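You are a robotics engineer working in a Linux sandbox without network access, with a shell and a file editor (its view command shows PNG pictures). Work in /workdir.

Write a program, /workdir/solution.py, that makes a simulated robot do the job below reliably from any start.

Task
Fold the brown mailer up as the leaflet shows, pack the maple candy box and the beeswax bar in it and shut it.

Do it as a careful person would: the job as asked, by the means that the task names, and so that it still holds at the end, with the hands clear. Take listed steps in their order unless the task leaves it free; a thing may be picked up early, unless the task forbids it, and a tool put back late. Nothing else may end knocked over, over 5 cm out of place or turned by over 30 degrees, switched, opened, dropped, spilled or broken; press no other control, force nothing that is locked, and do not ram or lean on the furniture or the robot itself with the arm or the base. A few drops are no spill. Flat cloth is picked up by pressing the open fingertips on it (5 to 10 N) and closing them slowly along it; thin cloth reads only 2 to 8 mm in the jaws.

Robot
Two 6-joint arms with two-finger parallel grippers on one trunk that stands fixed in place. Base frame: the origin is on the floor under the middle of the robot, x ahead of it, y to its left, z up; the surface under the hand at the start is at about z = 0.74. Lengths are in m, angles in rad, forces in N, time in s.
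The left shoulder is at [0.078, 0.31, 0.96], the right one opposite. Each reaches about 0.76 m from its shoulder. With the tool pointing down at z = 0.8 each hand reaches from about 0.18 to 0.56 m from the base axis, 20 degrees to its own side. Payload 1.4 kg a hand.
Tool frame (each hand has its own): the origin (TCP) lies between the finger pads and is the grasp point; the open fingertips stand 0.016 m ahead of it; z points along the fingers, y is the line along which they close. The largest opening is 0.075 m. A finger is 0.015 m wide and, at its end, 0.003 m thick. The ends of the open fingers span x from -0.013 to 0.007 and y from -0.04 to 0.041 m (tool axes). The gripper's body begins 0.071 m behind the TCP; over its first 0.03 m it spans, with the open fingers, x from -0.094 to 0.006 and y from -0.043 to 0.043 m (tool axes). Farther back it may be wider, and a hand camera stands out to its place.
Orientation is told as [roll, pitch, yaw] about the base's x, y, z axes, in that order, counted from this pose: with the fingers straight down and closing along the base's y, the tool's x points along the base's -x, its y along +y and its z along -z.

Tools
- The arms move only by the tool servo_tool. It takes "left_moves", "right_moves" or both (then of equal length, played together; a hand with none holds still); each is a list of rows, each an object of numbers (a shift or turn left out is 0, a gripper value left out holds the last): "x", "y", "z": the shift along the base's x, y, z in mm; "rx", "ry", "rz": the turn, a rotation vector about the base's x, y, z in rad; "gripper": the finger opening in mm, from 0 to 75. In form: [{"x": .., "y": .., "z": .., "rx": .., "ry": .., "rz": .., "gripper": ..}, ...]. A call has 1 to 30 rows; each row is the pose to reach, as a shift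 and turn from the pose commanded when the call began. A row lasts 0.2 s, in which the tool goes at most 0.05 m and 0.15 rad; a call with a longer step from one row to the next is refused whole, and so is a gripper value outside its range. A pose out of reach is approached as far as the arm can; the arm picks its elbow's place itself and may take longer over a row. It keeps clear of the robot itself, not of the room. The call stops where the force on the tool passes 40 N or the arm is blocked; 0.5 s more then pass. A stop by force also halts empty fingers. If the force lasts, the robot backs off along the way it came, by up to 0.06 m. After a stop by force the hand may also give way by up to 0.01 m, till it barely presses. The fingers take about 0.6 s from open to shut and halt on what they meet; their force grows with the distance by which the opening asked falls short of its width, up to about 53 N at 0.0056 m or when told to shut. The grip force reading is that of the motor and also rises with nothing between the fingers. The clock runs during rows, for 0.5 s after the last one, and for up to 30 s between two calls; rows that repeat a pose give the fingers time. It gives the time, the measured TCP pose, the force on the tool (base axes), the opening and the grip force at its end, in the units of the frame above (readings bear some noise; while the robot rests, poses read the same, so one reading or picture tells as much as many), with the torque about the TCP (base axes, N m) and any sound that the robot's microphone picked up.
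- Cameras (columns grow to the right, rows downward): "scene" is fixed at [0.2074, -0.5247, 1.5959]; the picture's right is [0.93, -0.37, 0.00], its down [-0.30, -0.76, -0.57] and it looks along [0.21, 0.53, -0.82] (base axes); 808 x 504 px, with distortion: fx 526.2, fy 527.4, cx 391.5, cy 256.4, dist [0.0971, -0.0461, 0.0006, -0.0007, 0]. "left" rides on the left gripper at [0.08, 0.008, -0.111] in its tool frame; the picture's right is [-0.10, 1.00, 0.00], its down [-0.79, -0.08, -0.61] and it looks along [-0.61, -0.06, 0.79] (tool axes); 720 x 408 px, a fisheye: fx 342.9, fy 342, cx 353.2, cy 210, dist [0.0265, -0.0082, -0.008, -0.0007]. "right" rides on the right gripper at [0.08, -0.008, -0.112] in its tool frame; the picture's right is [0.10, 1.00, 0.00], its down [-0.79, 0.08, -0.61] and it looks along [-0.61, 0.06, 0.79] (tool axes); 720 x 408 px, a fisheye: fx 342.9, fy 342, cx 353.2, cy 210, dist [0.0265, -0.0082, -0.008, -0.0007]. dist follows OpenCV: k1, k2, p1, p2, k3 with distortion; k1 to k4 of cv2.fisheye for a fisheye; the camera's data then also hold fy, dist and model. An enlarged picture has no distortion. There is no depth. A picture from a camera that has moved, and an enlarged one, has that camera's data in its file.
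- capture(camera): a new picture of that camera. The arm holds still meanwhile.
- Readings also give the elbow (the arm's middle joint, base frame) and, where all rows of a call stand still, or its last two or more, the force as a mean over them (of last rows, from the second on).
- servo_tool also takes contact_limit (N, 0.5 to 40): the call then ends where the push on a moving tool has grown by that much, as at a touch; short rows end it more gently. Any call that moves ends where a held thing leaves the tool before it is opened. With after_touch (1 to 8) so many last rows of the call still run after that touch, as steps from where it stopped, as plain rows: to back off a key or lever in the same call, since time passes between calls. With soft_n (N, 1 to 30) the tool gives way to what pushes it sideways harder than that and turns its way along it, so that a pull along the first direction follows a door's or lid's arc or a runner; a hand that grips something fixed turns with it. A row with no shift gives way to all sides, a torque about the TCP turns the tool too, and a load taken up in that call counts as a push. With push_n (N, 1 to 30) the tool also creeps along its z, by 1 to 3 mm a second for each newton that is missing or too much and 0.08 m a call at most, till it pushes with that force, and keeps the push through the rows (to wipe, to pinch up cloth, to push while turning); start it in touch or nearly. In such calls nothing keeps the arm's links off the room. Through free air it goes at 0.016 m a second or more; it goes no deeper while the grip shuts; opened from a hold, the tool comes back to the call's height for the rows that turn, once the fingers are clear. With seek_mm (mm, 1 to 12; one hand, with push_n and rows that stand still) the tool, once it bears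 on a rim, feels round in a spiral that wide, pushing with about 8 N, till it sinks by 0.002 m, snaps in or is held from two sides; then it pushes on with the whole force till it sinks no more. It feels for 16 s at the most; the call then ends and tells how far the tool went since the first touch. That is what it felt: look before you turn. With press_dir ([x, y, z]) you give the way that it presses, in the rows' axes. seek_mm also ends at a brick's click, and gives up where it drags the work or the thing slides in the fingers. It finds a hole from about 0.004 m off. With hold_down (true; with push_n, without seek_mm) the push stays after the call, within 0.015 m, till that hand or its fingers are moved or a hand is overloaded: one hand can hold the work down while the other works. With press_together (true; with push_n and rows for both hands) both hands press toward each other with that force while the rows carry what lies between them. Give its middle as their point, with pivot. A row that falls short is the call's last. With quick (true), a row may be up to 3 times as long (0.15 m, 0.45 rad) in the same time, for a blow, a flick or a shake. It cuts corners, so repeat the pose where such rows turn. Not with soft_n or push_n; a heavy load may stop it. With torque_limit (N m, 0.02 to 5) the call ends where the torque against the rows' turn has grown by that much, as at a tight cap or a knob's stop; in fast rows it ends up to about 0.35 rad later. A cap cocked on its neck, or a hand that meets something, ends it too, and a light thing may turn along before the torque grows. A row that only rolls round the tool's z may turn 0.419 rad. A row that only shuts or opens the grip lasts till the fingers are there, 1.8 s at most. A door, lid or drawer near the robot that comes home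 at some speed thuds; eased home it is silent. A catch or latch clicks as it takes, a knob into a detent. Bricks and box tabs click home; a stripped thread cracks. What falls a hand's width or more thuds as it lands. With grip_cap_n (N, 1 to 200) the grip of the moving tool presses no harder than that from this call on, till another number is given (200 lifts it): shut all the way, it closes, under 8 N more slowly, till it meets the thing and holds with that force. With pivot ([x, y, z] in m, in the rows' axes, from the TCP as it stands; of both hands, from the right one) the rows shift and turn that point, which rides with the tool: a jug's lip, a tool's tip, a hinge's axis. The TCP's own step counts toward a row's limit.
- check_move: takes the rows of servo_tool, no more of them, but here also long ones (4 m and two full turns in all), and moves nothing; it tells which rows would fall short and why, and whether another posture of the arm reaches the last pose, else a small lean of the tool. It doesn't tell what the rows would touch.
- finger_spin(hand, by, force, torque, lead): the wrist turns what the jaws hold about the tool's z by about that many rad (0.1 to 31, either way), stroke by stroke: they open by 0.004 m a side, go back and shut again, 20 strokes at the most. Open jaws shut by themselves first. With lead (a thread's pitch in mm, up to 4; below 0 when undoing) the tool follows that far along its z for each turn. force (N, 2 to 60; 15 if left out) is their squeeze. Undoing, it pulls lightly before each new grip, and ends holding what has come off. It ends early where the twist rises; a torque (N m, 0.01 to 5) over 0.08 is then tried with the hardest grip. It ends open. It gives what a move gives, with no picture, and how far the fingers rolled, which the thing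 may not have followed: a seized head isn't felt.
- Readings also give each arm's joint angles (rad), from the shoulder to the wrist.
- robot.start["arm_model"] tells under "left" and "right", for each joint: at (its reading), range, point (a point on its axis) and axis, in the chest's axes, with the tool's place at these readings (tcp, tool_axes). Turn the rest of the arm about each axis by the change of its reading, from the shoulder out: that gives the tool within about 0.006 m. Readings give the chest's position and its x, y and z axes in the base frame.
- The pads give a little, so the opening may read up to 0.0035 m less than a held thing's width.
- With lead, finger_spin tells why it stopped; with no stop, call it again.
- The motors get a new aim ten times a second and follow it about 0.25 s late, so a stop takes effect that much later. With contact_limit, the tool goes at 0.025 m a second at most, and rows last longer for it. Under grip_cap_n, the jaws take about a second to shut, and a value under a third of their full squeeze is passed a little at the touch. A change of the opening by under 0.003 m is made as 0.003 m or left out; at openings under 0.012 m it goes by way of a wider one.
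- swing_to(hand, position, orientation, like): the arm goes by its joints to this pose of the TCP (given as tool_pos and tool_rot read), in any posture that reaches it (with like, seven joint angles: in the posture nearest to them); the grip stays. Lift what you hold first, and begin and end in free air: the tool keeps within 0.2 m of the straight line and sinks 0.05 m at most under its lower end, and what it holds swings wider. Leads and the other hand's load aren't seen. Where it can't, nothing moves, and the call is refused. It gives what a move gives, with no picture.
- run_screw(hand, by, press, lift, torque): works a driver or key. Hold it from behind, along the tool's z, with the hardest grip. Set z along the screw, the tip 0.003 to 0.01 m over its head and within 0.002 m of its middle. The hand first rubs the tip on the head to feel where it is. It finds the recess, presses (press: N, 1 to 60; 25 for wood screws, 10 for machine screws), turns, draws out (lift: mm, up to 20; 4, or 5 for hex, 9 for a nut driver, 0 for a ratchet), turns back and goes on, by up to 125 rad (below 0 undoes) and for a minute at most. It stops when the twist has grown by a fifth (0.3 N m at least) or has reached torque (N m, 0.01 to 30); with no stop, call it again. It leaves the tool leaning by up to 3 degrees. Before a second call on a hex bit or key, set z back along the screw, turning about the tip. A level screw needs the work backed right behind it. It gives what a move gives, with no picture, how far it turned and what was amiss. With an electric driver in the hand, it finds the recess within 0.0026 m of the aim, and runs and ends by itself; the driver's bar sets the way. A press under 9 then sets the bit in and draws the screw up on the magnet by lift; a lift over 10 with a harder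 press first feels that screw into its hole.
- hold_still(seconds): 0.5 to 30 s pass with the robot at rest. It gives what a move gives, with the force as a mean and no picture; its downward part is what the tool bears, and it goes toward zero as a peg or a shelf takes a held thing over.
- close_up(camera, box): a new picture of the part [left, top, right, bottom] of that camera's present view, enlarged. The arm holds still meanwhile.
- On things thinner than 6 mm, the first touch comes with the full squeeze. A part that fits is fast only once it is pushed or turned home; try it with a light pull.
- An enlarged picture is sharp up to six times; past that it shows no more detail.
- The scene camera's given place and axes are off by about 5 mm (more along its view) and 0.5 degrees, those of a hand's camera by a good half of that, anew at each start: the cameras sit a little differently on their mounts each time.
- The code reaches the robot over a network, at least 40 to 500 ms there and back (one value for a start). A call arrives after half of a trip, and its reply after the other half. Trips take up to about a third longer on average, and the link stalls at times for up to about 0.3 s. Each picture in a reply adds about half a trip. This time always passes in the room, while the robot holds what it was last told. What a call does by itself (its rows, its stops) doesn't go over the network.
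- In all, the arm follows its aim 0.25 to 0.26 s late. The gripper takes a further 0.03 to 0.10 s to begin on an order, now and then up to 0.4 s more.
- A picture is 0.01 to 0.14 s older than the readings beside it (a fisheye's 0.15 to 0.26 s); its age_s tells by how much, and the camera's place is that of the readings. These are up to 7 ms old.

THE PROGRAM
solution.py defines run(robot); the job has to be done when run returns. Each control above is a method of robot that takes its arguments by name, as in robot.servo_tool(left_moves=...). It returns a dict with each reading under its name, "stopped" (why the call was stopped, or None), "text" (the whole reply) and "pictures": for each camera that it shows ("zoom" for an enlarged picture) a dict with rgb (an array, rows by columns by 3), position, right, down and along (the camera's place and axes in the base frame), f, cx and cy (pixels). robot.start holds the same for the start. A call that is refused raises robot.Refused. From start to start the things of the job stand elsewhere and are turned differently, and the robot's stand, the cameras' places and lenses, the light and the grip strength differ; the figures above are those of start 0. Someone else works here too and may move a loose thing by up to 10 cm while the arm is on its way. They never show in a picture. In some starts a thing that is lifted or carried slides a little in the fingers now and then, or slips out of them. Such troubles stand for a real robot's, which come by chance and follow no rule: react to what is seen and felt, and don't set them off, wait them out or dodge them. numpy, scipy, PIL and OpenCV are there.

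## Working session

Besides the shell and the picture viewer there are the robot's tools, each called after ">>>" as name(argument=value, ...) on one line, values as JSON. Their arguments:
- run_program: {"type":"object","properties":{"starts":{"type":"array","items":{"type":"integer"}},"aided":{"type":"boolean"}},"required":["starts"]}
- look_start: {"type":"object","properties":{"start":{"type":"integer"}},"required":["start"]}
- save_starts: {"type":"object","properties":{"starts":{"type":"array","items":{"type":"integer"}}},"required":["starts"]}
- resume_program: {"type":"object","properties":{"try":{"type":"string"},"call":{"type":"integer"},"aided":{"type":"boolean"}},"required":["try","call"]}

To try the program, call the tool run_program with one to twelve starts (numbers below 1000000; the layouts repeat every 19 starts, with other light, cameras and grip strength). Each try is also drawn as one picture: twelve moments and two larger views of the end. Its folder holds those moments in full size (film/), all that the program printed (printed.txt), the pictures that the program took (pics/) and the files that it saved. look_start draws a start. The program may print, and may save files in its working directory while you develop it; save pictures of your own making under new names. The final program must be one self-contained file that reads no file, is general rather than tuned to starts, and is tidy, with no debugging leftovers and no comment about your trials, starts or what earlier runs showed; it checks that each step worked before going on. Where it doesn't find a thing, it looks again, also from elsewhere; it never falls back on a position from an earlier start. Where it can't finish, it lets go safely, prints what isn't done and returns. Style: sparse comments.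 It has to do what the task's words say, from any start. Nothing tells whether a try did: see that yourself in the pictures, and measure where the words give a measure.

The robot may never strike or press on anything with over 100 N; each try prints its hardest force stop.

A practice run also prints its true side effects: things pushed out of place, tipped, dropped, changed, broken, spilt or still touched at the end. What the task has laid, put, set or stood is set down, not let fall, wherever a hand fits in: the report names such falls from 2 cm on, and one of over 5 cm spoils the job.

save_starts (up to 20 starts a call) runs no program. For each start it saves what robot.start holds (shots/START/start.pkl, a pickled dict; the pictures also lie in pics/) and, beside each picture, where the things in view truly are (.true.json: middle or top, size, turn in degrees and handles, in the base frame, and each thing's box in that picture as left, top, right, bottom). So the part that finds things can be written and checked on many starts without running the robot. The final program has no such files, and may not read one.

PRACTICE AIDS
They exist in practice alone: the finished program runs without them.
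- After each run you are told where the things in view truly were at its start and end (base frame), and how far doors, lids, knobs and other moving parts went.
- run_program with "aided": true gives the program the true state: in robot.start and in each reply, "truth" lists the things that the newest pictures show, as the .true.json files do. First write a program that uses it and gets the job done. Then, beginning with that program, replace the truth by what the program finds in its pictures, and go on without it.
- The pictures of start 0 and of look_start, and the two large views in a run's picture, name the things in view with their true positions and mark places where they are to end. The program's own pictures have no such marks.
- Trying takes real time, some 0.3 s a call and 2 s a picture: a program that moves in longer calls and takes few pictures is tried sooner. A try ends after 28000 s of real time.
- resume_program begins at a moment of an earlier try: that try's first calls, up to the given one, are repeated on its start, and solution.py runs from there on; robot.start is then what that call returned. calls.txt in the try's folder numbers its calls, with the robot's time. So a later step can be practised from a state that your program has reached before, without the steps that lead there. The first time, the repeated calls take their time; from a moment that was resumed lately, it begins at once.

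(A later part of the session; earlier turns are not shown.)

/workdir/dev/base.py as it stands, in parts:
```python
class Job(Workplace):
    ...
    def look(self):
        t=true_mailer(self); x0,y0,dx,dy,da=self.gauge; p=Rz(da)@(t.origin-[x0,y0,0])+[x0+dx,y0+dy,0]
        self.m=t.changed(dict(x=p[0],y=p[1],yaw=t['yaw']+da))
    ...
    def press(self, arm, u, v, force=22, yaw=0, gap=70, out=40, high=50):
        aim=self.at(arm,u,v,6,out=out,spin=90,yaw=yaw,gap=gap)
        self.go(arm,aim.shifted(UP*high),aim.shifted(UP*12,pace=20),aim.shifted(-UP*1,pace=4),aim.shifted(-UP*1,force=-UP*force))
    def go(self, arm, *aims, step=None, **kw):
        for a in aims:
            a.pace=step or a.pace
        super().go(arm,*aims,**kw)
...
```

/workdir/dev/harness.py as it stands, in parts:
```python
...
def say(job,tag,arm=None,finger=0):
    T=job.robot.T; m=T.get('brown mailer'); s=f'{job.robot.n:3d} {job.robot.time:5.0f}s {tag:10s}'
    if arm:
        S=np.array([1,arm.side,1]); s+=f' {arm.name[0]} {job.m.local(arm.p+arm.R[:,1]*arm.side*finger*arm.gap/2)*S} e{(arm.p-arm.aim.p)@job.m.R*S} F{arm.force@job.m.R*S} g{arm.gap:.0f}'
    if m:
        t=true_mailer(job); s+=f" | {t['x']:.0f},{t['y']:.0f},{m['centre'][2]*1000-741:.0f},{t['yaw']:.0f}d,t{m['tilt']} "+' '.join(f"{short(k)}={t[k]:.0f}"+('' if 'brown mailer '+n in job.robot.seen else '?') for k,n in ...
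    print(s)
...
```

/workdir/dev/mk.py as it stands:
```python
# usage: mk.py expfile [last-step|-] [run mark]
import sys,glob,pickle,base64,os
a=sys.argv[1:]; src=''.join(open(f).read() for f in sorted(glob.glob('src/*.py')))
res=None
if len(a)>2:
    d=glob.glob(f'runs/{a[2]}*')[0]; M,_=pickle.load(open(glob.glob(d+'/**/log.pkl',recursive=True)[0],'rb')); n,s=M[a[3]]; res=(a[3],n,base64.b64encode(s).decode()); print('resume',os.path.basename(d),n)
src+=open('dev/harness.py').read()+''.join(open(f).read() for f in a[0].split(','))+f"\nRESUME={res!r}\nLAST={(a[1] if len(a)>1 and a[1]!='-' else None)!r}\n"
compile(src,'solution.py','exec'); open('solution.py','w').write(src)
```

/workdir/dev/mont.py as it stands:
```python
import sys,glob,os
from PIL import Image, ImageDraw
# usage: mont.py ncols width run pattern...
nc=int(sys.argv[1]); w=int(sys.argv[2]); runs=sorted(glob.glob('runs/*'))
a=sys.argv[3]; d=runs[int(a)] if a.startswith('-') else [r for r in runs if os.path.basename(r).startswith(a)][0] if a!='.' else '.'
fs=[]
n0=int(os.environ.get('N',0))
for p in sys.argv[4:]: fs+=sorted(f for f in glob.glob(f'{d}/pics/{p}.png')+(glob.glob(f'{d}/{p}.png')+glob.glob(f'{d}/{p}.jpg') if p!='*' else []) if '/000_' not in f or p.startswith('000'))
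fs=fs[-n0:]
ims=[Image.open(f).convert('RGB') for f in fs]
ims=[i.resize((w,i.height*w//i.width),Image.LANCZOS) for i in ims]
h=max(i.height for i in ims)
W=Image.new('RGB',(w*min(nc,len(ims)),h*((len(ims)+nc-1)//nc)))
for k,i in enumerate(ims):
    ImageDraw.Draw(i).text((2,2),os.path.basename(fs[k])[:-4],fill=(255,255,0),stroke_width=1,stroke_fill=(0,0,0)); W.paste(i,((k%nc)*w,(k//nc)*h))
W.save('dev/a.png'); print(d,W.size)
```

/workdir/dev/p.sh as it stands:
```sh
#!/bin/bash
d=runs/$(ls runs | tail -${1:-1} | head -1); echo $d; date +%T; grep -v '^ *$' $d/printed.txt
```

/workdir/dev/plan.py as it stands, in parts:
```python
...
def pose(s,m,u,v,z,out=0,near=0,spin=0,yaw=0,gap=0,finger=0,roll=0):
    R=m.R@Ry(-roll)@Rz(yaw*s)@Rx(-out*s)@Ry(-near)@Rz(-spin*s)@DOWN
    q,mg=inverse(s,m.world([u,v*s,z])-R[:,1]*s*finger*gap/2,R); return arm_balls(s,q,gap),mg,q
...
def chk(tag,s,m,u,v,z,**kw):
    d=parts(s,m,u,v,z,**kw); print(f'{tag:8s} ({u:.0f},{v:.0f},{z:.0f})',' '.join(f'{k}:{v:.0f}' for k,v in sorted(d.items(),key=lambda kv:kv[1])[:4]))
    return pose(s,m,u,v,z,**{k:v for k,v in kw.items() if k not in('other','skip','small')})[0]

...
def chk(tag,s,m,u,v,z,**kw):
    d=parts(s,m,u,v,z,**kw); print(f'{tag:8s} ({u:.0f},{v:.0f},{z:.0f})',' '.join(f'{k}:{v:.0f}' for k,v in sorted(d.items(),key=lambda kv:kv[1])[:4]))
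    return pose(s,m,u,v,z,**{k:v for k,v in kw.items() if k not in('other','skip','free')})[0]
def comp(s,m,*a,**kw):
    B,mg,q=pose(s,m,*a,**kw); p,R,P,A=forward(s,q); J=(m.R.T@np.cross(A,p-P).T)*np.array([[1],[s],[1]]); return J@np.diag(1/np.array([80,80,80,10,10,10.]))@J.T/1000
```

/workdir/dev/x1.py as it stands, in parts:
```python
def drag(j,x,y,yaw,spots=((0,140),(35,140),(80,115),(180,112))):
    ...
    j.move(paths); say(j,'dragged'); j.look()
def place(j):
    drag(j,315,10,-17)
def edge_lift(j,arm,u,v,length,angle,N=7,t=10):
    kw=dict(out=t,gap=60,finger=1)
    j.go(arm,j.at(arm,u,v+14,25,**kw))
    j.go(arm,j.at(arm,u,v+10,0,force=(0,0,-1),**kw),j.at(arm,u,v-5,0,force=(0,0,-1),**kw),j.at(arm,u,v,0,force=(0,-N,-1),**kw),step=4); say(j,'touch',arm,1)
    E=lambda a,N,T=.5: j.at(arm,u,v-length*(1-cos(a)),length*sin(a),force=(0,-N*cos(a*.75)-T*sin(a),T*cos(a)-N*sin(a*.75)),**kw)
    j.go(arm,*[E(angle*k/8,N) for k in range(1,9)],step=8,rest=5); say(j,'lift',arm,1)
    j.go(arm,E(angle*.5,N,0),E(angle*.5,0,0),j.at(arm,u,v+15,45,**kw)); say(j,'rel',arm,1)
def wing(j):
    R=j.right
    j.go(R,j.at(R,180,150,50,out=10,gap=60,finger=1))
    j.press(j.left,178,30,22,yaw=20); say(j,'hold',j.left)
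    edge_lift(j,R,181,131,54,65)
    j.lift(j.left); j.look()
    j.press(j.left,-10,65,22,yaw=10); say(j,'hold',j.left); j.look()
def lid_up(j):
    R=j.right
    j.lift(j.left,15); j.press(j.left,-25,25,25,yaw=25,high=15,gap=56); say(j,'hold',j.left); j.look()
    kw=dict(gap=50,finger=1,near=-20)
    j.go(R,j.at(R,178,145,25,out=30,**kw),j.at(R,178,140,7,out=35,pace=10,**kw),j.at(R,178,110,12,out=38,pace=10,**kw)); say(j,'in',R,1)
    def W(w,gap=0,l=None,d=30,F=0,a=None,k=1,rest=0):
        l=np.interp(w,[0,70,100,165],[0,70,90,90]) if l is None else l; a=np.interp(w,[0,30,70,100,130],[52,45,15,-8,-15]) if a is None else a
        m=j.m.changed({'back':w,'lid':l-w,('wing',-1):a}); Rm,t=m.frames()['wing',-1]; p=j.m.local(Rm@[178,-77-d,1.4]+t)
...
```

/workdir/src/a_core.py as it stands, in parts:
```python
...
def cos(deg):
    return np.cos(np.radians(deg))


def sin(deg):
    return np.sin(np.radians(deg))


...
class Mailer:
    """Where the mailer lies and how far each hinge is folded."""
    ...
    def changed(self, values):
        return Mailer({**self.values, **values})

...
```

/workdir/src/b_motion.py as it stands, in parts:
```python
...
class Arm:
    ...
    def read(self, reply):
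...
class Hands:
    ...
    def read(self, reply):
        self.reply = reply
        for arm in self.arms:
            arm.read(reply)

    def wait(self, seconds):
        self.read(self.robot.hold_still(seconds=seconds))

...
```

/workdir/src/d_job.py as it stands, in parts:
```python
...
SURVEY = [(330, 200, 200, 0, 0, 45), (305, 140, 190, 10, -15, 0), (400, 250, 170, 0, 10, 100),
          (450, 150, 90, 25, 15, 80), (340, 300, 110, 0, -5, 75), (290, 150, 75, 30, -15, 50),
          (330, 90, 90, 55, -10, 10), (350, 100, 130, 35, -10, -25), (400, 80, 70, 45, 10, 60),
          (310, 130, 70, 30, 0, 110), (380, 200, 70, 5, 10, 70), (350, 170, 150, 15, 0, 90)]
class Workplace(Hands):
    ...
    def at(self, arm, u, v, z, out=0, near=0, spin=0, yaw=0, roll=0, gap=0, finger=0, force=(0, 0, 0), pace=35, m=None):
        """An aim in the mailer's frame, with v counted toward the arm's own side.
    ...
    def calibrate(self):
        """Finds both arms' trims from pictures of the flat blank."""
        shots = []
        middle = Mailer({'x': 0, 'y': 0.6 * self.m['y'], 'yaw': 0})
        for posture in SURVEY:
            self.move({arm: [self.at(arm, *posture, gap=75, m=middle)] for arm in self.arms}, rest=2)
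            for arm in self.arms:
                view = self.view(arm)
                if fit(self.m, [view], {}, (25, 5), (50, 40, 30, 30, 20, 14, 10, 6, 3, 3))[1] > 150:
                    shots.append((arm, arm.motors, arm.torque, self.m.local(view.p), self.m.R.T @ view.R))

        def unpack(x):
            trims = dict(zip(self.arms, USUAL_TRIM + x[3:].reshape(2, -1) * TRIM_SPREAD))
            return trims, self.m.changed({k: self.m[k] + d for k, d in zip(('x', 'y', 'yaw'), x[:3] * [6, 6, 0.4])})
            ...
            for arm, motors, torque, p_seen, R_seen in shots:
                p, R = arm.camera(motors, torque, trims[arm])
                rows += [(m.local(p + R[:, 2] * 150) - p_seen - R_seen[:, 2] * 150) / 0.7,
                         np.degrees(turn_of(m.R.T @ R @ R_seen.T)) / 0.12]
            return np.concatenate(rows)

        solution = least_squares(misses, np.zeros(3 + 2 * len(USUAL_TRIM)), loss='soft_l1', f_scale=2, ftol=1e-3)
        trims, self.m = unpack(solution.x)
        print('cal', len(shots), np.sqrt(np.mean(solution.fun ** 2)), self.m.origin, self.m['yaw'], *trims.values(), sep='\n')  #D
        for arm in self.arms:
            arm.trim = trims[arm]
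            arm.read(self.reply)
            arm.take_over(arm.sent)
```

```bash
cd /workdir && python3 - <<'E'
s=open('dev/x1.py').read()
head=s[:s.index('def wing(j)')]
open('dev/y0.py','w').write(head)
open('dev/y1.py','w').write('''
def place(j):
    drag(j,min(j.m['x'],320),10,-12)
def wingtest(j):
    R=j.right
    j.go(R,j.at(R,180,150,50,out=10,gap=60,finger=1))
    j.press(j.left,178,45,22,yaw=20); j.look()
    for k in range(3):
        edge_lift(j,R,181,131,54,65); j.look()
        if j.m['wing',-1]>10: break
    kw=dict(out=35,finger=0,gap=0)
    def A(a,r=40,k=1,rest=0):
        T=k*np.radians(160*min(a/2,max(0,a-rest)))/r; N=.3*T
        return j.at(R,178,77+r*cos(a)+4*sin(a),1.4+r*sin(a)-4*cos(a),force=(0,-T*sin(a)-N*cos(a),T*cos(a)-N*sin(a)),pace=10,**kw)
    j.go(R,j.at(R,178,150,25,**kw),j.at(R,178,140,6,pace=10,**kw),*[A(a) for a in range(20,101,10)],rest=2); say(j,'100',R)
    j.wait(10); say(j,'held')
    j.go(R,*[A(a,rest=60) for a in range(90,19,-10)],rest=2); say(j,'rel')
    j.go(R,*[A(a,rest=60) for a in range(30,181,10)],A(180,k=1.5),rest=2); say(j,'180',R)
    j.wait(10); say(j,'held')
    j.go(R,*[A(a,rest=100) for a in range(170,49,-10)],rest=2); say(j,'rel')
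    j.wait(20); say(j,'later')
STEPS=[cal,place,wingtest]
''')
s=open('src/d_job.py').read()
s=s.replace("""        middle = Mailer({'x': 0, 'y': 0.6 * self.m['y'], 'yaw': 0})
        for posture in SURVEY:
""","""        for number, posture in enumerate(SURVEY):
            middle = Mailer({'x': 0, 'y': 0.4 * self.m['y'] + (0, 70, -70)[number % 3], 'yaw': 0})
""").replace("self.m['yaw'], *trims.values(), sep='\\n')","self.m['yaw'])")
open('src/d_job.py','w').write(s)
E
python3 dev/mk.py dev/base.py,dev/y0.py,dev/y1.py
```

```text
(no output)
```

>>> run_program(starts=[0,3,5,7,9], aided=true)

```text
start 0: the program ran to its end; ended at 126 s after 51 calls; force stops 0; side effects: gift box lid is still touched; picture: runs/041_start0/film.png
truly, at the start (base frame, m): brown mailer middle [0.299, -0.036, 0.741], turned -99.0 degrees; maple candy box middle [0.567, 0.174, 0.749], turned 167.0 degrees; brown mailer inside top [0.303, -0.036, 0.743], turned -99.0 degrees; beeswax bar middle [0.351, -0.324, 0.748], turned -42.0 degrees; brown mailer right outer wall middle [0.281, -0.154, 0.741], turned to -0.0 degrees (shut 90.0, open 0.0); brown mailer right wall top middle [0.276, -0.189, 0.741], turned to 0.0 degrees (shut 90.0, open 0.0); brown mailer right back ear middle [0.366, -0.156, 0.741], turned to 0.0 degrees (shut 90.0, open 0.0); brown mailer right inner wall middle [0.271, -0.223, 0.741], turned to 0.0 degrees (shut 90.0, open 0.0); brown mailer right front ear middle [0.2, -0.131, 0.741], turned to -0.0 degrees (shut 90.0, open 0.0); brown mailer back wall middle [0.384, -0.049, 0.741], turned to -0.0 degrees (shut 90.0, open 0.0); brown mailer right lid wing middle [0.452, -0.16, 0.741], turned to 0.0 degrees (shut 90.0, open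 0.0); brown mailer front wall middle [0.215, -0.023, 0.741], turned to 0.0 degrees (shut 90.0, open 0.0); brown mailer lid middle [0.467, -0.061, 0.741], turned to -0.0 degrees (shut 90.0, open 0.0); brown mailer left back ear middle [0.399, 0.059, 0.741], turned to 0.0 degrees (shut 90.0, open 0.0); brown mailer left outer wall middle [0.318, 0.083, 0.741], turned to -0.0 degrees (shut 90.0, open 0.0); brown mailer left front ear middle [0.233, 0.084, 0.741], turned to -0.0 degrees (shut 90.0, open 0.0)
truly, at the end (base frame, m): brown mailer middle [0.3, 0.02, 0.742], turned -101.0 degrees; maple candy box middle [0.567, 0.174, 0.749], turned 167.0 degrees; brown mailer inside top [0.304, 0.02, 0.743], turned -101.0 degrees; beeswax bar middle [0.351, -0.324, 0.748], turned -42.0 degrees; brown mailer left lid wing middle [0.486, 0.085, 0.742], turned to 0.1 degrees (shut 90.0, open 0.0); brown mailer right lid wing middle [0.453, -0.083, 0.764], turned to 103.4 degrees (shut 90.0, open 0.0); brown mailer lid middle [0.467, -0.013, 0.741], turned to 0.0 degrees (shut 90.0, open 0.0); brown mailer tuck flap middle [0.545, -0.028, 0.742], turned to 0.1 degrees (shut 90.0, open 0.0); brown mailer left back ear middle [0.404, 0.111, 0.742], turned to 0.1 degrees (shut 90.0, open 0.0); brown mailer right back ear middle [0.362, -0.103, 0.742], turned to 0.0 degrees (shut 90.0, open 0.0); brown mailer back wall middle [0.384, 0.004, 0.742], turned to -0.0 degrees (shut 90.0, open 0.0); brown mailer right outer wall middle [0.277, -0.097, 0.742], turned to -0.0 degrees (shut 90.0, open 0.0); brown mailer left outer wall middle [0.324, 0.138, 0.742], turned to 0.0 degrees (shut 90.0, open 0.0); brown mailer right wall top middle [0.27, -0.131, 0.742], turned to 0.1 degrees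 (shut 90.0, open 0.0); brown mailer right inner wall middle [0.263, -0.165, 0.742], turned to 0.0 degrees (shut 90.0, open 0.0); brown mailer left wall top middle [0.331, 0.172, 0.742], turned to 0.2 degrees (shut 90.0, open 0.0)
truly, parts that move: brown mailer right outer wall turns from 90 (shut) to 0 (open) degrees: -0 at the start, -0 to -0 on the way, -0 at the end; brown mailer right wall top turns from 90 (shut) to 0 (open) degrees: 0 at the start, 0 to 0.1 on the way, 0.1 at the end; brown mailer right back ear turns from 90 (shut) to 0 (open) degrees: 0 at the start, 0 to 0 on the way, 0 at the end; brown mailer right inner wall turns from 90 (shut) to 0 (open) degrees: 0 at the start, 0 to 0.1 on the way, 0 at the end; brown mailer right front ear turns from 90 (shut) to 0 (open) degrees: -0 at the start, -0 to -0 on the way, 0 at the end; brown mailer back wall turns from 90 (shut) to 0 (open) degrees: -0 at the start, -0 to -0 on the way, -0 at the end; brown mailer right lid wing turns from 90 (shut) to 0 (open) degrees: 0 at the start, 0 to 172 on the way, 103.4 at the end; brown mailer front wall turns from 90 (shut) to 0 (open) degrees: 0 at the start, 0 to 0 on the way, 0 at the end

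start 3: the program ran to its end; ended at 149 s after 60 calls; force stops 0; side effects: gift box lid is still touched; picture: runs/041_start3/film.png
truly, at the start (base frame, m): brown mailer middle [0.364, 0.088, 0.741], turned -66.0 degrees; maple candy box middle [0.574, 0.357, 0.749], turned -54.0 degrees; brown mailer inside top [0.367, 0.09, 0.743], turned -66.0 degrees; beeswax bar middle [0.463, -0.2, 0.748], turned -125.0 degrees; brown mailer left inner wall middle [0.286, 0.261, 0.741], turned to 0.0 degrees (shut 90.0, open 0.0); end wall middle [0.415, -0.73, 0.798], turned -90.0 degrees; brown mailer left wall top middle [0.3, 0.229, 0.741], turned to 0.0 degrees (shut 90.0, open 0.0); comb frame middle [0.415, -0.77, 0.792], turned -90.0 degrees; brown mailer left back ear middle [0.396, 0.222, 0.741], turned to 0.0 degrees (shut 90.0, open 0.0); brown mailer left outer wall middle [0.315, 0.198, 0.741], turned to -0.0 degrees (shut 90.0, open 0.0); brown mailer left lid wing middle [0.477, 0.249, 0.741], turned to 0.0 degrees (shut 90.0, open 0.0); brown mailer right inner wall middle [0.442, -0.084, 0.741], turned to 0.0 degrees (shut 90.0, open 0.0); entrance wall middle [0.415, -0.81, 0.798], turned -90.0 degrees; brown mailer right front ear middle [0.332, -0.046, 0.741], turned to -0.0 degrees (shut 90.0, open 0.0)
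truly, at the end (base frame, m): brown mailer middle [0.323, 0.012, 0.742], turned -102.0 degrees; maple candy box middle [0.574, 0.357, 0.749], turned -54.0 degrees; brown mailer inside top [0.327, 0.012, 0.743], turned -102.0 degrees; beeswax bar middle [0.482, -0.2, 0.748], turned -102.0 degrees; brown mailer right lid wing middle [0.468, -0.121, 0.742], turned to 0.0 degrees (shut 90.0, open 0.0); brown mailer left lid wing middle [0.51, 0.075, 0.742], turned to 0.1 degrees (shut 90.0, open 0.0); brown mailer lid middle [0.489, -0.023, 0.741], turned to 0.0 degrees (shut 90.0, open 0.0); brown mailer tuck flap middle [0.567, -0.04, 0.742], turned to 0.1 degrees (shut 90.0, open 0.0); brown mailer right back ear middle [0.382, -0.112, 0.742], turned to 0.0 degrees (shut 90.0, open 0.0); brown mailer left back ear middle [0.428, 0.101, 0.742], turned to 0.1 degrees (shut 90.0, open 0.0); brown mailer back wall middle [0.407, -0.006, 0.741], turned to -0.0 degrees (shut 90.0, open 0.0); brown mailer right outer wall middle [0.298, -0.105, 0.742], turned to -0.0 degrees (shut 90.0, open 0.0); brown mailer left outer wall middle [0.348, 0.13, 0.741], turned to 0.0 degrees (shut 90.0, open 0.0); brown mailer right wall top middle [0.291, -0.139, 0.742], turned to 0.3 degrees (shut 90.0, open 0.0); brown mailer right inner wall middle [0.283, -0.173, 0.742], turned to 0.0 degrees (shut 90.0, open 0.0); brown mailer left wall top middle [0.355, 0.164, 0.742], turned to 0.1 degrees (shut 90.0, open 0.0)
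truly, parts that move: brown mailer left inner wall turns from 90 (shut) to 0 (open) degrees: 0 at the start, 0 to 0.1 on the way, 0.1 at the end; brown mailer left wall top turns from 90 (shut) to 0 (open) degrees: 0 at the start, 0 to 0.1 on the way, 0.1 at the end; brown mailer left back ear turns from 90 (shut) to 0 (open) degrees: 0 at the start, 0 to 0.1 on the way, 0.1 at the end; brown mailer left outer wall turns from 90 (shut) to 0 (open) degrees: -0 at the start, -0 to -0 on the way, 0 at the end; brown mailer left lid wing turns from 90 (shut) to 0 (open) degrees: 0 at the start, 0 to 0.1 on the way, 0.1 at the end; brown mailer right inner wall turns from 90 (shut) to 0 (open) degrees: 0 at the start, 0 to 0 on the way, 0 at the end; brown mailer right front ear turns from 90 (shut) to 0 (open) degrees: -0 at the start, -0 to -0 on the way, 0 at the end; brown mailer left front ear turns from 90 (shut) to 0 (open) degrees: -0 at the start, -0 to -0 on the way, 0 at the end

start 5: the program ran to its end; ended at 134 s after 55 calls; force stops 0; side effects: gift box lid is still touched; picture: runs/041_start5/film.png
truly, at the start (base frame, m): brown mailer middle [0.343, 0.1, 0.741], turned -97.0 degrees; maple candy box middle [0.53, 0.317, 0.749], turned 69.0 degrees; brown mailer inside top [0.347, 0.1, 0.743], turned -97.0 degrees; beeswax bar middle [0.499, -0.14, 0.748], turned 108.0 degrees; end wall middle [0.365, -0.73, 0.798], turned -90.0 degrees; comb frame middle [0.365, -0.77, 0.792], turned -90.0 degrees; brown mailer left inner wall middle [0.368, 0.288, 0.741], turned to 0.0 degrees (shut 90.0, open 0.0); entrance wall middle [0.365, -0.81, 0.798], turned -90.0 degrees; brown mailer left front ear middle [0.274, 0.219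, 0.741], turned to -0.0 degrees (shut 90.0, open 0.0); brown mailer left wall top middle [0.364, 0.254, 0.741], turned to 0.0 degrees (shut 90.0, open 0.0); notched hive wall middle [0.475, -0.83, 0.798], turned -90.0 degrees; comb frame middle [0.365, -0.85, 0.792], turned -90.0 degrees; brown mailer left outer wall middle [0.359, 0.219, 0.741], turned to -0.0 degrees (shut 90.0, open 0.0); brown mailer right inner wall middle [0.319, -0.087, 0.741], turned to 0.0 degrees (shut 90.0, open 0.0); hive parts stand middle [0.415, -0.83, 0.755], turned -90.0 degrees; notched hive wall middle [0.52, -0.83, 0.798], turned -90.0 degrees
truly, at the end (base frame, m): brown mailer middle [0.31, 0.009, 0.742], turned -100.0 degrees; maple candy box middle [0.53, 0.317, 0.749], turned 69.0 degrees; brown mailer inside top [0.314, 0.009, 0.743], turned -100.0 degrees; beeswax bar middle [0.515, -0.186, 0.748], turned 104.0 degrees; brown mailer right lid wing middle [0.465, -0.091, 0.764], turned to 103.4 degrees (shut 90.0, open 0.0); brown mailer left lid wing middle [0.495, 0.079, 0.742], turned to 0.1 degrees (shut 90.0, open 0.0); brown mailer lid middle [0.477, -0.02, 0.741], turned to 0.0 degrees (shut 90.0, open 0.0); brown mailer tuck flap middle [0.556, -0.034, 0.742], turned to 0.1 degrees (shut 90.0, open 0.0); brown mailer right back ear middle [0.374, -0.112, 0.742], turned to 0.0 degrees (shut 90.0, open 0.0); brown mailer back wall middle [0.395, -0.005, 0.741], turned to -0.0 degrees (shut 90.0, open 0.0); brown mailer left back ear middle [0.412, 0.102, 0.742], turned to 0.1 degrees (shut 90.0, open 0.0); brown mailer right outer wall middle [0.29, -0.109, 0.742], turned to -0.0 degrees (shut 90.0, open 0.0); brown mailer right wall top middle [0.284, -0.143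, 0.742], turned to 0.1 degrees (shut 90.0, open 0.0); brown mailer left outer wall middle [0.331, 0.128, 0.741], turned to 0.0 degrees (shut 90.0, open 0.0); brown mailer right inner wall middle [0.278, -0.177, 0.742], turned to -0.0 degrees (shut 90.0, open 0.0); brown mailer left wall top middle [0.337, 0.162, 0.742], turned to 0.2 degrees (shut 90.0, open 0.0)
truly, parts that move: brown mailer left inner wall turns from 90 (shut) to 0 (open) degrees: 0 at the start, 0 to 0 on the way, 0 at the end; brown mailer left front ear turns from 90 (shut) to 0 (open) degrees: -0 at the start, -0 to -0 on the way, 0 at the end; brown mailer left wall top turns from 90 (shut) to 0 (open) degrees: 0 at the start, 0 to 0.2 on the way, 0.2 at the end; brown mailer left outer wall turns from 90 (shut) to 0 (open) degrees: -0 at the start, -0 to -0 on the way, 0 at the end; brown mailer right inner wall turns from 90 (shut) to 0 (open) degrees: 0 at the start, 0 to 0 on the way, -0 at the end; brown mailer right wall top turns from 90 (shut) to 0 (open) degrees: 0 at the start, 0 to 0.2 on the way, 0.1 at the end; brown mailer left back ear turns from 90 (shut) to 0 (open) degrees: 0 at the start, 0 to 0.1 on the way, 0.1 at the end; brown mailer front wall turns from 90 (shut) to 0 (open) degrees: 0 at the start, 0 to 0 on the way, 0 at the end

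start 7: the program ran to its end; ended at 150 s after 52 calls; force stops 0; side effects: gift box lid is still touched; picture: runs/041_start7/film.png
truly, at the start (base frame, m): brown mailer middle [0.423, 0.083, 0.741], turned -106.0 degrees; maple candy box middle [0.553, 0.333, 0.749], turned -62.0 degrees; brown mailer inside top [0.427, 0.082, 0.743], turned -106.0 degrees; beeswax bar middle [0.546, -0.216, 0.748], turned 145.0 degrees; end wall middle [0.465, -0.73, 0.798], turned -90.0 degrees; brown mailer left inner wall middle [0.476, 0.264, 0.741], turned to 0.0 degrees (shut 90.0, open 0.0); brown mailer right inner wall middle [0.371, -0.099, 0.741], turned to 0.0 degrees (shut 90.0, open 0.0); brown mailer left front ear middle [0.373, 0.211, 0.741], turned to -0.0 degrees (shut 90.0, open 0.0); comb frame middle [0.465, -0.77, 0.792], turned -90.0 degrees; brown mailer left wall top middle [0.467, 0.232, 0.741], turned to 0.0 degrees (shut 90.0, open 0.0); brown mailer right wall top middle [0.38, -0.066, 0.741], turned to 0.0 degrees (shut 90.0, open 0.0); brown mailer left outer wall middle [0.457, 0.198, 0.741], turned to -0.0 degrees (shut 90.0, open 0.0)
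truly, at the end (base frame, m): brown mailer middle [0.321, 0.009, 0.742], turned -101.0 degrees; maple candy box middle [0.553, 0.333, 0.749], turned -62.0 degrees; brown mailer inside top [0.324, 0.008, 0.743], turned -101.0 degrees; beeswax bar middle [0.546, -0.216, 0.748], turned 145.0 degrees; brown mailer left lid wing middle [0.506, 0.074, 0.742], turned to 0.1 degrees (shut 90.0, open 0.0); brown mailer right lid wing middle [0.473, -0.094, 0.764], turned to 103.5 degrees (shut 90.0, open 0.0); brown mailer lid middle [0.487, -0.024, 0.741], turned to 0.0 degrees (shut 90.0, open 0.0); brown mailer tuck flap middle [0.565, -0.039, 0.742], turned to 0.1 degrees (shut 90.0, open 0.0); brown mailer right back ear middle [0.382, -0.114, 0.742], turned to 0.0 degrees (shut 90.0, open 0.0); brown mailer left back ear middle [0.424, 0.099, 0.742], turned to 0.1 degrees (shut 90.0, open 0.0); brown mailer back wall middle [0.405, -0.008, 0.741], turned to -0.0 degrees (shut 90.0, open 0.0); brown mailer right outer wall middle [0.297, -0.109, 0.742], turned to -0.0 degrees (shut 90.0, open 0.0); brown mailer right wall top middle [0.29, -0.143, 0.742], turned to 0.2 degrees (shut 90.0, open 0.0); brown mailer left outer wall middle [0.344, 0.127, 0.742], turned to 0.0 degrees (shut 90.0, open 0.0); brown mailer right inner wall middle [0.284, -0.176, 0.742], turned to -0.0 degrees (shut 90.0, open 0.0); brown mailer left wall top middle [0.351, 0.161, 0.742], turned to 0.2 degrees (shut 90.0, open 0.0)
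truly, parts that move: brown mailer left inner wall turns from 90 (shut) to 0 (open) degrees: 0 at the start, 0 to 0.1 on the way, 0.1 at the end; brown mailer right inner wall turns from 90 (shut) to 0 (open) degrees: 0 at the start, 0 to 0 on the way, -0 at the end; brown mailer left front ear turns from 90 (shut) to 0 (open) degrees: -0 at the start, -0 to -0 on the way, 0 at the end; brown mailer left wall top turns from 90 (shut) to 0 (open) degrees: 0 at the start, 0 to 0.2 on the way, 0.2 at the end; brown mailer right wall top turns from 90 (shut) to 0 (open) degrees: 0 at the start, 0 to 0.3 on the way, 0.2 at the end; brown mailer left outer wall turns from 90 (shut) to 0 (open) degrees: -0 at the start, -0 to -0 on the way, 0 at the end; brown mailer front wall turns from 90 (shut) to 0 (open) degrees: 0 at the start, 0 to 0 on the way, 0 at the end; brown mailer right outer wall turns from 90 (shut) to 0 (open) degrees: -0 at the start, -0 to -0 on the way, -0 at the end

start 9: the program ran to its end; ended at 144 s after 51 calls; force stops 0; side effects: gift box lid is still touched; picture: runs/041_start9/film.png
truly, at the start (base frame, m): brown mailer middle [0.265, 0.017, 0.741], turned -89.0 degrees; maple candy box middle [0.424, 0.327, 0.749], turned 166.0 degrees; brown mailer inside top [0.269, 0.017, 0.743], turned -89.0 degrees; beeswax bar middle [0.322, -0.367, 0.748], turned -105.0 degrees; brown mailer right outer wall middle [0.268, -0.103, 0.741], turned to -0.0 degrees (shut 90.0, open 0.0); brown mailer right wall top middle [0.269, -0.138, 0.741], turned to 0.0 degrees (shut 90.0, open 0.0); brown mailer right back ear middle [0.352, -0.09, 0.741], turned to 0.0 degrees (shut 90.0, open 0.0); brown mailer right inner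 wall middle [0.27, -0.172, 0.741], turned to 0.0 degrees (shut 90.0, open 0.0); brown mailer right front ear middle [0.184, -0.094, 0.741], turned to -0.0 degrees (shut 90.0, open 0.0); brown mailer right lid wing middle [0.437, -0.08, 0.741], turned to 0.0 degrees (shut 90.0, open 0.0); brown mailer back wall middle [0.351, 0.019, 0.741], turned to -0.0 degrees (shut 90.0, open 0.0); brown mailer left outer wall middle [0.263, 0.137, 0.741], turned to -0.0 degrees (shut 90.0, open 0.0); brown mailer left wall top middle [0.262, 0.172, 0.741], turned to 0.0 degrees (shut 90.0, open 0.0); brown mailer left front ear middle [0.179, 0.124, 0.741], turned to -0.0 degrees (shut 90.0, open 0.0); brown mailer left back ear middle [0.347, 0.127, 0.741], turned to 0.0 degrees (shut 90.0, open 0.0); brown mailer front wall middle [0.18, 0.015, 0.741], turned to 0.0 degrees (shut 90.0, open 0.0)
truly, at the end (base frame, m): brown mailer middle [0.258, 0.006, 0.742], turned -100.0 degrees; maple candy box middle [0.424, 0.327, 0.749], turned 166.0 degrees; brown mailer inside top [0.262, 0.005, 0.743], turned -100.0 degrees; beeswax bar middle [0.322, -0.367, 0.748], turned -105.0 degrees; brown mailer left lid wing middle [0.442, 0.075, 0.742], turned to 0.1 degrees (shut 90.0, open 0.0); brown mailer right lid wing middle [0.412, -0.094, 0.764], turned to 103.5 degrees (shut 90.0, open 0.0); brown mailer lid middle [0.425, -0.024, 0.741], turned to 0.0 degrees (shut 90.0, open 0.0); brown mailer tuck flap middle [0.503, -0.038, 0.742], turned to 0.1 degrees (shut 90.0, open 0.0); brown mailer right back ear middle [0.321, -0.116, 0.742], turned to 0.0 degrees (shut 90.0, open 0.0); brown mailer left back ear middle [0.36, 0.098, 0.742], turned to 0.1 degrees (shut 90.0, open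 0.0); brown mailer back wall middle [0.342, -0.009, 0.742], turned to -0.0 degrees (shut 90.0, open 0.0); brown mailer right outer wall middle [0.237, -0.112, 0.742], turned to 0.0 degrees (shut 90.0, open 0.0); brown mailer left outer wall middle [0.279, 0.124, 0.741], turned to 0.0 degrees (shut 90.0, open 0.0); brown mailer right wall top middle [0.231, -0.147, 0.742], turned to -0.0 degrees (shut 90.0, open 0.0); brown mailer right inner wall middle [0.225, -0.18, 0.742], turned to -0.0 degrees (shut 90.0, open 0.0); brown mailer left wall top middle [0.285, 0.158, 0.742], turned to 0.5 degrees (shut 90.0, open 0.0)
truly, parts that move: brown mailer right outer wall turns from 90 (shut) to 0 (open) degrees: -0 at the start, -0 to -0 on the way, 0 at the end; brown mailer right wall top turns from 90 (shut) to 0 (open) degrees: 0 at the start, 0 to 0 on the way, -0 at the end; brown mailer right back ear turns from 90 (shut) to 0 (open) degrees: 0 at the start, 0 to 0 on the way, 0 at the end; brown mailer right inner wall turns from 90 (shut) to 0 (open) degrees: 0 at the start, 0 to 0 on the way, -0 at the end; brown mailer right front ear turns from 90 (shut) to 0 (open) degrees: -0 at the start, -0 to -0 on the way, -0 at the end; brown mailer right lid wing turns from 90 (shut) to 0 (open) degrees: 0 at the start, 0 to 172 on the way, 103.5 at the end; brown mailer back wall turns from 90 (shut) to 0 (open) degrees: -0 at the start, -0 to -0 on the way, -0 at the end; brown mailer left outer wall turns from 90 (shut) to 0 (open) degrees: -0 at the start, -0 to -0 on the way, 0 at the end
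```

```bash
cd /workdir && for i in 5 4 3 2 1; do dev/p.sh $i | grep -v 'MARK\|touch'; done
```

```text
runs/041_start0
10:40:57
cal 22 0.6580832707352993 [294.8 -36.7 740. ] -8.739695916452877
gauge [299.  -36.   -4.2  -0.7   0.3]
 38    53s dragged    | 300,20,1,-11d,t0 
 43    67s lift       r [180.9 110.4  42.3] e[ 0.  10.4 -7.8] F[-1.   7.   4.3] g60 | 300,20,1,-11d,t0 Rw=52
 44    68s rel        r [182.8 146.9  40.7] e[ 2.   1.1 -4.5] F[ 2.5 -0.3 -0.7] g60 | 300,20,1,-11d,t0 Rw=25
 45    73s 100        r [175.8  70.2  36.7] e[-2.2 -3.7 -4.8] F[-2.5  2.7  0.1] g0 | 300,20,1,-11d,t0 Rw=104
 46    84s held       | 300,20,1,-11d,t0 Rw=105
 47    86s rel        | 300,20,1,-11d,t0 Rw=61
 48    91s 180        r [175.8  44.8   6.6] e[-2.2  7.8  1.2] F[-1.6  1.1 12.9] g0 | 300,20,1,-11d,t0 Rw=172
 49   102s held       | 300,20,1,-11d,t0 Rw=172
 50   106s rel        | 300,20,1,-11d,t0 Rw=103
 51   126s later      | 300,20,1,-11d,t0 Rw=103
real 163
runs/041_start3
10:40:57
   tight left room 27@0 arms 180@0 [-0.08, 0.33, 1.66, 1.4, 1.76, -0.04]
   tight right room 28@0 arms 180@0 [0.61, 0.59, 1.28, 1.39, 1.28, 0.57]
cal 22 0.7753847026313266 [364.1  87.3 740. ] 24.19296568563671
gauge [364.   88.    0.1  -0.7   0.2]
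 38    51s dragged    | 326,1,1,-5d,t0 
 39    57s dragged    | 323,12,1,-12d,t0 
 44    74s lift       r [179.7  74.8  36.9] e[ -1.7 -24.5  -9.9] F[-2.8  2.2  0.2] g60 | 323,12,1,-12d,t0 
 45    75s rel        r [180.1 142.3  42.8] e[-0.6 -3.6 -1.5] F[ 3.2 -0.9 -0.4] g60 | 323,12,1,-12d,t0 
 48    82s lift       r [179.2  75.1  37.7] e[ -2.3 -24.3  -9.3] F[-2.6  2.3  0.8] g60 | 323,12,1,-12d,t0 
 49    84s rel        r [177.5 143.9  42.9] e[-3.1 -2.  -1.6] F[ 2.8 -0.8  0.3] g60 | 323,12,1,-12d,t0 
 52    91s lift       r [180.   75.1  38.5] e[ -1.5 -24.3  -8.6] F[-3.2  1.3  0.1] g60 | 323,12,1,-12d,t0 
 53    92s rel        r [180.4 144.4  43.7] e[-0.3 -1.6 -0.8] F[ 3.3 -1.2 -0.7] g60 | 323,12,1,-12d,t0 
 54    97s 100        r [174.2  64.2  42.2] e[-3.8 -9.8  0.7] F[-2.2  2.   1.2] g0 | 323,12,1,-12d,t0 
 55   107s held       | 323,12,1,-12d,t0 
 56   110s rel        | 323,12,1,-12d,t0 
 57   114s 180        r [170.9  52.3   3.4] e[-7.1 15.3 -2. ] F[-3.2  2.8 15.6] g0 | 323,12,1,-12d,t0 
 58   125s held       | 323,12,1,-12d,t0 
 59   129s rel        | 323,12,1,-12d,t0 
 60   149s later      | 323,12,1,-12d,t0 
real 203
runs/041_start5
10:40:57
   tight left room 27@0 arms 180@0 [-0.08, 0.33, 1.66, 1.4, 1.76, -0.03]
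   tight right room 28@0 arms 180@0 [0.62, 0.59, 1.27, 1.4, 1.28, 0.58]
cal 22 0.78426785527337 [351.   94.9 740. ] -8.106449245601729
gauge [343.  100.    8.   -5.1  -1.1]
 38    50s dragged    | 310,9,1,-10d,t0 
 43    67s lift       r [179.5  76.4  37.9] e[ -1.8 -23.   -9.2] F[-2.9  1.8  0.2] g60 | 310,9,1,-10d,t0 
 44    68s rel        r [179.  142.6  43.4] e[-1.8 -3.3 -1. ] F[ 2.3 -0.2  0.6] g60 | 310,9,1,-10d,t0 
 47    76s lift       r [178.7 110.4  40.4] e[-2.1 10.2 -9.6] F[-2.1  7.4  4.1] g61 | 310,9,1,-10d,t0 Rw=48
 48    77s rel        r [181.7 147.8  41.9] e[ 1.   1.8 -3.1] F[ 2.5 -1.  -0.8] g60 | 310,9,1,-10d,t0 Rw=22
 49    82s 100        r [177.   71.1  40.2] e[-1.  -2.9 -1.3] F[-1.1  2.3  1. ] g0 | 310,9,1,-10d,t0 Rw=99
 50    92s held       | 310,9,1,-10d,t0 Rw=100
 51    95s rel        | 310,9,1,-10d,t0 Rw=58
 52    99s 180        r [175.8  46.1   6.8] e[-2.2  9.1  1.4] F[-3.6  2.4 15.2] g0 | 310,9,1,-10d,t0 Rw=172
 53   110s held       | 310,9,1,-10d,t0 Rw=172
 54   113s rel        | 310,9,1,-10d,t0 Rw=103
 55   134s later      | 310,9,1,-10d,t0 Rw=103
real 185
runs/041_start7
10:40:57
   tight left room 28@0 arms 180@0 [-0.1, 0.33, 1.66, 1.4, 1.76, -0.05]
   tight right room 29@0 arms 180@0 [0.6, 0.58, 1.3, 1.39, 1.28, 0.56]
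cal 23 0.843102671039559 [421.1  81.9 740. ] -16.181527258867167
gauge [423.   83.   -1.9  -1.1  -0.2]
 38    67s dragged    | 297,0,1,-10d,t0 
 39    73s dragged    | 321,9,1,-11d,t0 
 44    89s lift       r [180.2 107.8  44.1] e[-0.8  7.9 -5.8] F[-1.6  7.5  4.8] g60 | 321,9,1,-11d,t0 Rw=55
 45    91s rel        r [179.1 146.6  42.2] e[-1.6  0.8 -3. ] F[ 2.5 -1.2  0.1] g60 | 321,9,1,-11d,t0 Rw=26
 46    96s 100        r [176.8  69.   40.7] e[-1.2 -5.  -0.8] F[-2.2  1.9  2. ] g0 | 321,9,1,-11d,t0 Rw=104
 47   106s held       | 321,9,1,-11d,t0 Rw=104
 48   109s rel        | 321,9,1,-11d,t0 Rw=61
 49   114s 180        r [174.8  45.5   7. ] e[-3.2  8.5  1.6] F[-3.2  2.4 14.5] g0 | 321,9,1,-11d,t0 Rw=172
 50   125s held       | 321,9,1,-11d,t0 Rw=172
 51   129s rel        | 321,9,1,-11d,t0 Rw=104
 52   150s later      | 321,9,1,-11d,t0 Rw=104
real 187
runs/041_start9
10:40:57
   tight left room 30@0 arms 180@0 [-0.16, 0.34, 1.65, 1.39, 1.78, -0.11]
cal 22 0.6921495450849674 [262.8  20.  740. ] 1.4167716396091758
gauge [265.   17.   -2.2   3.    0.4]
 38    67s dragged    | 258,6,1,-10d,t0 
 43    82s lift       r [179.3 113.   40.4] e[ -1.8  13.  -10. ] F[-1.   7.9  4.8] g60 | 258,6,1,-10d,t0 Rw=48
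 44    84s rel        r [183.1 146.1  42.9] e[ 2.4  0.4 -2.2] F[ 1.6 -0.7 -0.3] g60 | 258,6,1,-10d,t0 Rw=23
 45    89s 100        r [176.9  70.1  40.8] e[-1.1 -3.9 -0.7] F[-2.4  2.1  1.5] g0 | 258,6,1,-10d,t0 Rw=104
 46   100s held       | 258,6,1,-10d,t0 Rw=104
 47   103s rel        | 258,6,1,-10d,t0 Rw=61
 48   108s 180        r [175.8  45.9   7. ] e[-2.2  8.9  1.6] F[-2.   2.9 14.2] g0 | 258,6,1,-10d,t0 Rw=172
 49   119s held       | 258,6,1,-10d,t0 Rw=172
 50   123s rel        | 258,6,1,-10d,t0 Rw=104
 51   144s later      | 258,6,1,-10d,t0 Rw=104
real 177
```

```bash
cd /workdir && cat > dev/t.py <<'E'
exec(open('dev/plan.py').read())
for A in ((300,0,-12),(315,10,-17),(330,0,-15),(340,0,-15)):
    m=Mailer(dict(zip(('x','y','yaw'),A))); print(A)
    for tag,s,a,kw in (('tuck',-1,(252,72,0),dict(out=10,gap=40,finger=1)),('lwing',1,(178,131,0),dict(out=10,gap=60,finger=1)),('rwing',-1,(178,131,0),dict(out=10,gap=60,finger=1))):
        B,mg,q=pose(s,m,*a,**kw); C=comp(s,m,*a,**kw); print(' ',tag,round(mg,2),q.round(2).tolist(),C[1].round(2))
m=Mailer(dict(x=315,y=10,yaw=-17))
H=chk('hold',1,m,178,45,6,out=40,spin=90,yaw=20,gap=70)
H=chk('hold',1,m,135,25,6,out=40,spin=90,yaw=20,gap=30)
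for kw in (dict(out=50,near=0,spin=0),dict(out=50,near=0,spin=0,yaw=-20),dict(out=45,near=-10,spin=60),dict(out=50,near=-10,spin=90)):
  print(kw)
  for a in (25,60,90,120,160):
    r=42; chk(f't{a}',-1,m.changed({'tuck':a}),221.6+r*cos(a)+6*sin(a),55,1.4+r*sin(a)-4*cos(a),other=H,**kw)
E
python3 dev/t.py
```

```text
(300, 0, -12)
  tuck 0.04 [0.3, 1.35, 0.54, 1.16, 1.42, 0.51] [-0.5  6.6 -1.6]
  lwing 0.05 [-0.42, 1.34, 0.56, 1.2, 1.74, -0.21] [-0.1  6.4 -1. ]
  rwing 0.66 [0.28, 0.88, 1.46, 0.71, 1.42, 0.5] [-1.3  6.  -1.5]
(315, 10, -17)
  tuck 0.07 [0.27, 1.32, 0.61, 1.12, 1.42, 0.58] [-0.6  6.7 -1.8]
  lwing -0.15 [-0.42, 1.5, 0.24, 1.38, 1.74, -0.13] [ 0.1  6.4 -0.8]
  rwing 0.68 [0.27, 0.87, 1.49, 0.69, 1.42, 0.57] [-1.4  6.2 -1.7]
(330, 0, -15)
  tuck -0.09 [0.26, 1.5, 0.24, 1.31, 1.42, 0.53] [-0.3  6.7 -1.6]
  lwing -0.24 [-0.42, 1.5, 0.24, 1.37, 1.74, -0.16] [ 0.   6.4 -0.9]
  rwing 0.55 [0.25, 0.94, 1.34, 0.77, 1.42, 0.52] [-1.2  6.2 -1.6]
(340, 0, -15)
  tuck -0.17 [0.26, 1.5, 0.24, 1.31, 1.42, 0.52] [-0.3  6.7 -1.6]
  lwing -0.32 [-0.41, 1.5, 0.24, 1.37, 1.74, -0.15] [ 0.   6.4 -0.8]
  rwing 0.49 [0.24, 0.98, 1.27, 0.8, 1.42, 0.51] [-1.1  6.3 -1.6]
hold     (178,45,6) lid:10 table:13 body/table:30 mg:47
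hold     (135,25,6) back:10 table:13 body/table:30 body/innerL:40
{'out': 50, 'near': 0, 'spin': 0}
t25      (262,55,16) tuck:-3 table:20 body/table:20 body/tuck:40
t60      (248,55,36) tuck:-3 table:40 body/table:40 body/tuck:40
t90      (228,55,43) tuck:-1 arm:41 body/tuck:42 table:48
t120     (206,55,40) tuck:2 arm:36 table:44 body/table:44
t160     (184,55,20) tuck:6 body/wingR:21 table:24 body/table:24
{'out': 50, 'near': 0, 'spin': 0, 'yaw': -20}
t25      (262,55,16) mg:-13 tuck:-3 table:20 body/table:20
t60      (248,55,36) tuck:-3 mg:-2 table:40 body/table:40
t90      (228,55,43) tuck:2 mg:13 arm:42 body/tuck:45
t120     (206,55,40) tuck:6 mg:28 arm:37 table:44
t160     (184,55,20) tuck:7 table:24 body/table:24 body/wingR:26
{'out': 45, 'near': -10, 'spin': 60}
t25      (262,55,16) tuck:-3 mg:15 table:20 body/table:35
t60      (248,55,36) tuck:-3 mg:24 table:40 body/tuck:41
t90      (228,55,43) tuck:0 arm:36 mg:37 body/tuck:43
t120     (206,55,40) tuck:5 arm:28 table:44 body/tuck:47
t160     (184,55,20) tuck:8 arm:20 table:24 body/table:39
{'out': 50, 'near': -10, 'spin': 90}
t25      (262,55,16) tuck:-3 body/table:10 table:18 mg:35
t60      (248,55,36) tuck:-3 body/table:30 arm:35 table:38
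t90      (228,55,43) tuck:1 arm:31 body/table:38 body/tuck:42
t120     (206,55,40) tuck:4 arm:27 body/table:34 table:42
t160     (184,55,20) tuck:7 body/table:14 arm:21 table:22
```

```bash
cd /workdir && cat > dev/t.py <<'E'
exec(open('dev/plan.py').read())
np.set_printoptions(precision=2)
for A in ((392,7,-4),(400,0,15),(400,0,30)):
    m=Mailer(dict(zip(('x','y','yaw'),A))|{'back':88,'lid':-30}); print(A)
    H=chk('hold',1,m,0,45,6,out=45,spin=90,yaw=0,gap=60)
    for tag,s,a,kw in (('front',-1,(-117,70,0),dict(near=10,spin=90,gap=40,finger=-1)),('front-90',-1,(-117,40,0),dict(near=10,spin=-90,gap=40,finger=1)),('ear',-1,(-85,135,0),dict(out=10,gap=60,finger=1))):
        B,mg,q=pose(s,m,*a,**kw); C=comp(s,m,*a,**kw); print(' ',tag,round(mg,2),q.round(2).tolist(),C[0],C[1]); chk('   ',s,m,*a,other=H,**kw)
E
python3 dev/t.py; cat runs/040_start4/printed.txt | grep -v '^ *$'; N=2 python3 dev/mont.py 2 600 040 '*'
```

```text
(392, 7, -4)
hold     (0,45,6) back earL:-1 body/back earL:2 table:12 body/table:17
  front 1.05 [0.96, 0.61, 2.0, 0.44, 1.72, -0.54] [ 5.72 -2.01  1.46] [-2.01  8.35 -0.68]
         (-117,70,0) front:4 table:7 arm:7 plate:18
  front-90 -0.44 [0.87, 0.48, 2.24, 0.32, 1.71, 2.06] [ 6.87 -2.4   1.77] [-2.4   8.02 -2.79]
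         (-117,40,0) mg:-54 plate:-2 front:1 table:3
  ear 0.93 [0.55, 0.54, 2.12, 0.39, 1.43, 0.63] [ 8.01 -2.32  0.6 ] [-2.32  5.99 -1.57]
         (-85,135,0) plate:-3 front:8 table:11 body/back earR:42
(400, 0, 15)
hold     (0,45,6) back earL:-1 body/back earL:2 table:12 body/table:17
  front 0.91 [0.83, 0.53, 2.14, 0.32, 1.66, -1.01] [ 7.92 -2.39  2.35] [-2.39  6.29 -0.34]
         (-117,70,0) front:4 table:7 arm:7 plate:25
  front-90 0.09 [0.66, 0.46, 2.27, 0.25, 1.64, 1.97] [ 9.17 -1.52  3.09] [-1.52  5.48 -1.86]
         (-117,40,0) mg:-1 front:4 table:7 plate:23
  ear 0.98 [0.44, 0.66, 1.89, 0.56, 1.4, 0.18] [ 9.18 -0.63  0.6 ] [-0.63  4.83 -0.84]
         (-85,135,0) front:8 table:11 plate:26 body/back earR:42
(400, 0, 30)
hold     (0,45,6) back earL:-1 body/back earL:2 table:12 body/table:17
  front 0.69 [0.72, 0.51, 2.18, 0.28, 1.61, -1.37] [ 9.35 -1.26  2.96] [-1.26  5.07  0.31]
         (-117,70,0) front:4 table:7 arm:7 plate:31
  front-90 0.47 [0.54, 0.49, 2.21, 0.26, 1.57, 1.59] [9.71 0.24 3.16] [ 0.24  4.83 -0.84]
         (-117,40,0) front:4 table:7 plate:24 arm:24
  ear 0.82 [0.41, 0.78, 1.67, 0.72, 1.4, -0.12] [8.96 0.59 0.5 ] [ 0.59  5.14 -0.45]
         (-85,135,0) front:8 table:11 body/back earR:42 arm:43
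 72   144s hold       l [-0.6 19.7  0.9] e[-8.6 -5.3 -4.1] F[ 1.7  0.1 29.2] g44 | 392,7,0,-4d,t0 back=75 lid=-27 Lbe=-7 Rbe=-7? Rw=-2?
 74   147s down       r [-123.6   60.9   -0.3] e[ 0.3  0.8 -0.2] F[-0.9  0.5  0.6] g40 | 392,7,0,-4d,t0 back=75 lid=-27 Lbe=-7 Rbe=-7 Rw=-2?
 75   148s touch      r [-114.9   62.     1.1] e[0.2 2.  0.9] F[-2.2  1.   1.4] g40 | 392,7,0,-4d,t0 back=75 lid=-27 Lbe=-7 Rbe=-7 Rw=-2?
 76   149s touch      r [-115.    61.9   -0.4] e[ 2.1  1.8 -0.4] F[-3.5 -1.8  1.8] g40 | 392,7,0,-4d,t0 back=75 lid=-27 Lbe=-7 Rbe=-7 Rw=-2?
   tight right room 49@0 arms 18@3 [0.96, 0.6, 1.95, 0.5, 1.71, -0.54]
 78   152s lift       r [-89.7  56.9  31.7] e[17.3 -3.7 -0.4] F[-3.6 -0.7 -2.5] g40 | 392,7,0,-4d,t0 back=75 lid=-27 Lbe=-7 Rbe=-7 Rw=-2?
   tight right room 62@0 arms 10@1 [0.93, 0.55, 1.89, 0.62, 1.7, -0.57]
 79   154s lift       r [-90.3  61.9  39.8] e[ 5.5  0.8 -6.6] F[-5.9 -0.3 -4.2] g40 | 392,7,0,-4d,t0 back=75 lid=-27 Lbe=-7 Rbe=-7 Rw=-2?
   tight right room 36@2 arms 19@0 [0.99, 0.49, 1.94, 0.64, 1.71, -0.51]
   tight left room 162@0 arms 19@0 [-0.46, 0.72, 1.92, 0.13, 2.3, 1.05]
 81   156s rel        r [-122.3   59.9   50.4] e[ 5.7 -0.1  0.7] F[ 0.9 -1.4  0.2] g40 | 392,7,0,-4d,t0 back=75 lid=-27 Lbe=-7 Rbe=-7 Rw=-2?
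 81   156s MARK front | 392,7,0,-4d,t0 back=75 lid=-27 Lbe=-7 Rbe=-7 Rw=-2?
Traceback (most recent call last):
  File "solution.py", line 602, in run
    f(job); mark(job,f.__name__)
    ~^^^^^
  File "solution.py", line 707, in front2
    R,L=j.right,j.left; j.lift(L,15); j.look(); assert j.m['front']>10
                                                       ^^^^^^^^^^^^^^^
AssertionError
 82   158s failed     | 392,7,0,-4d,t0 back=75 lid=-27 Lbe=-7 Rbe=-7 Rw=-2?
real 24
runs/040_start4 (1200, 340)
```

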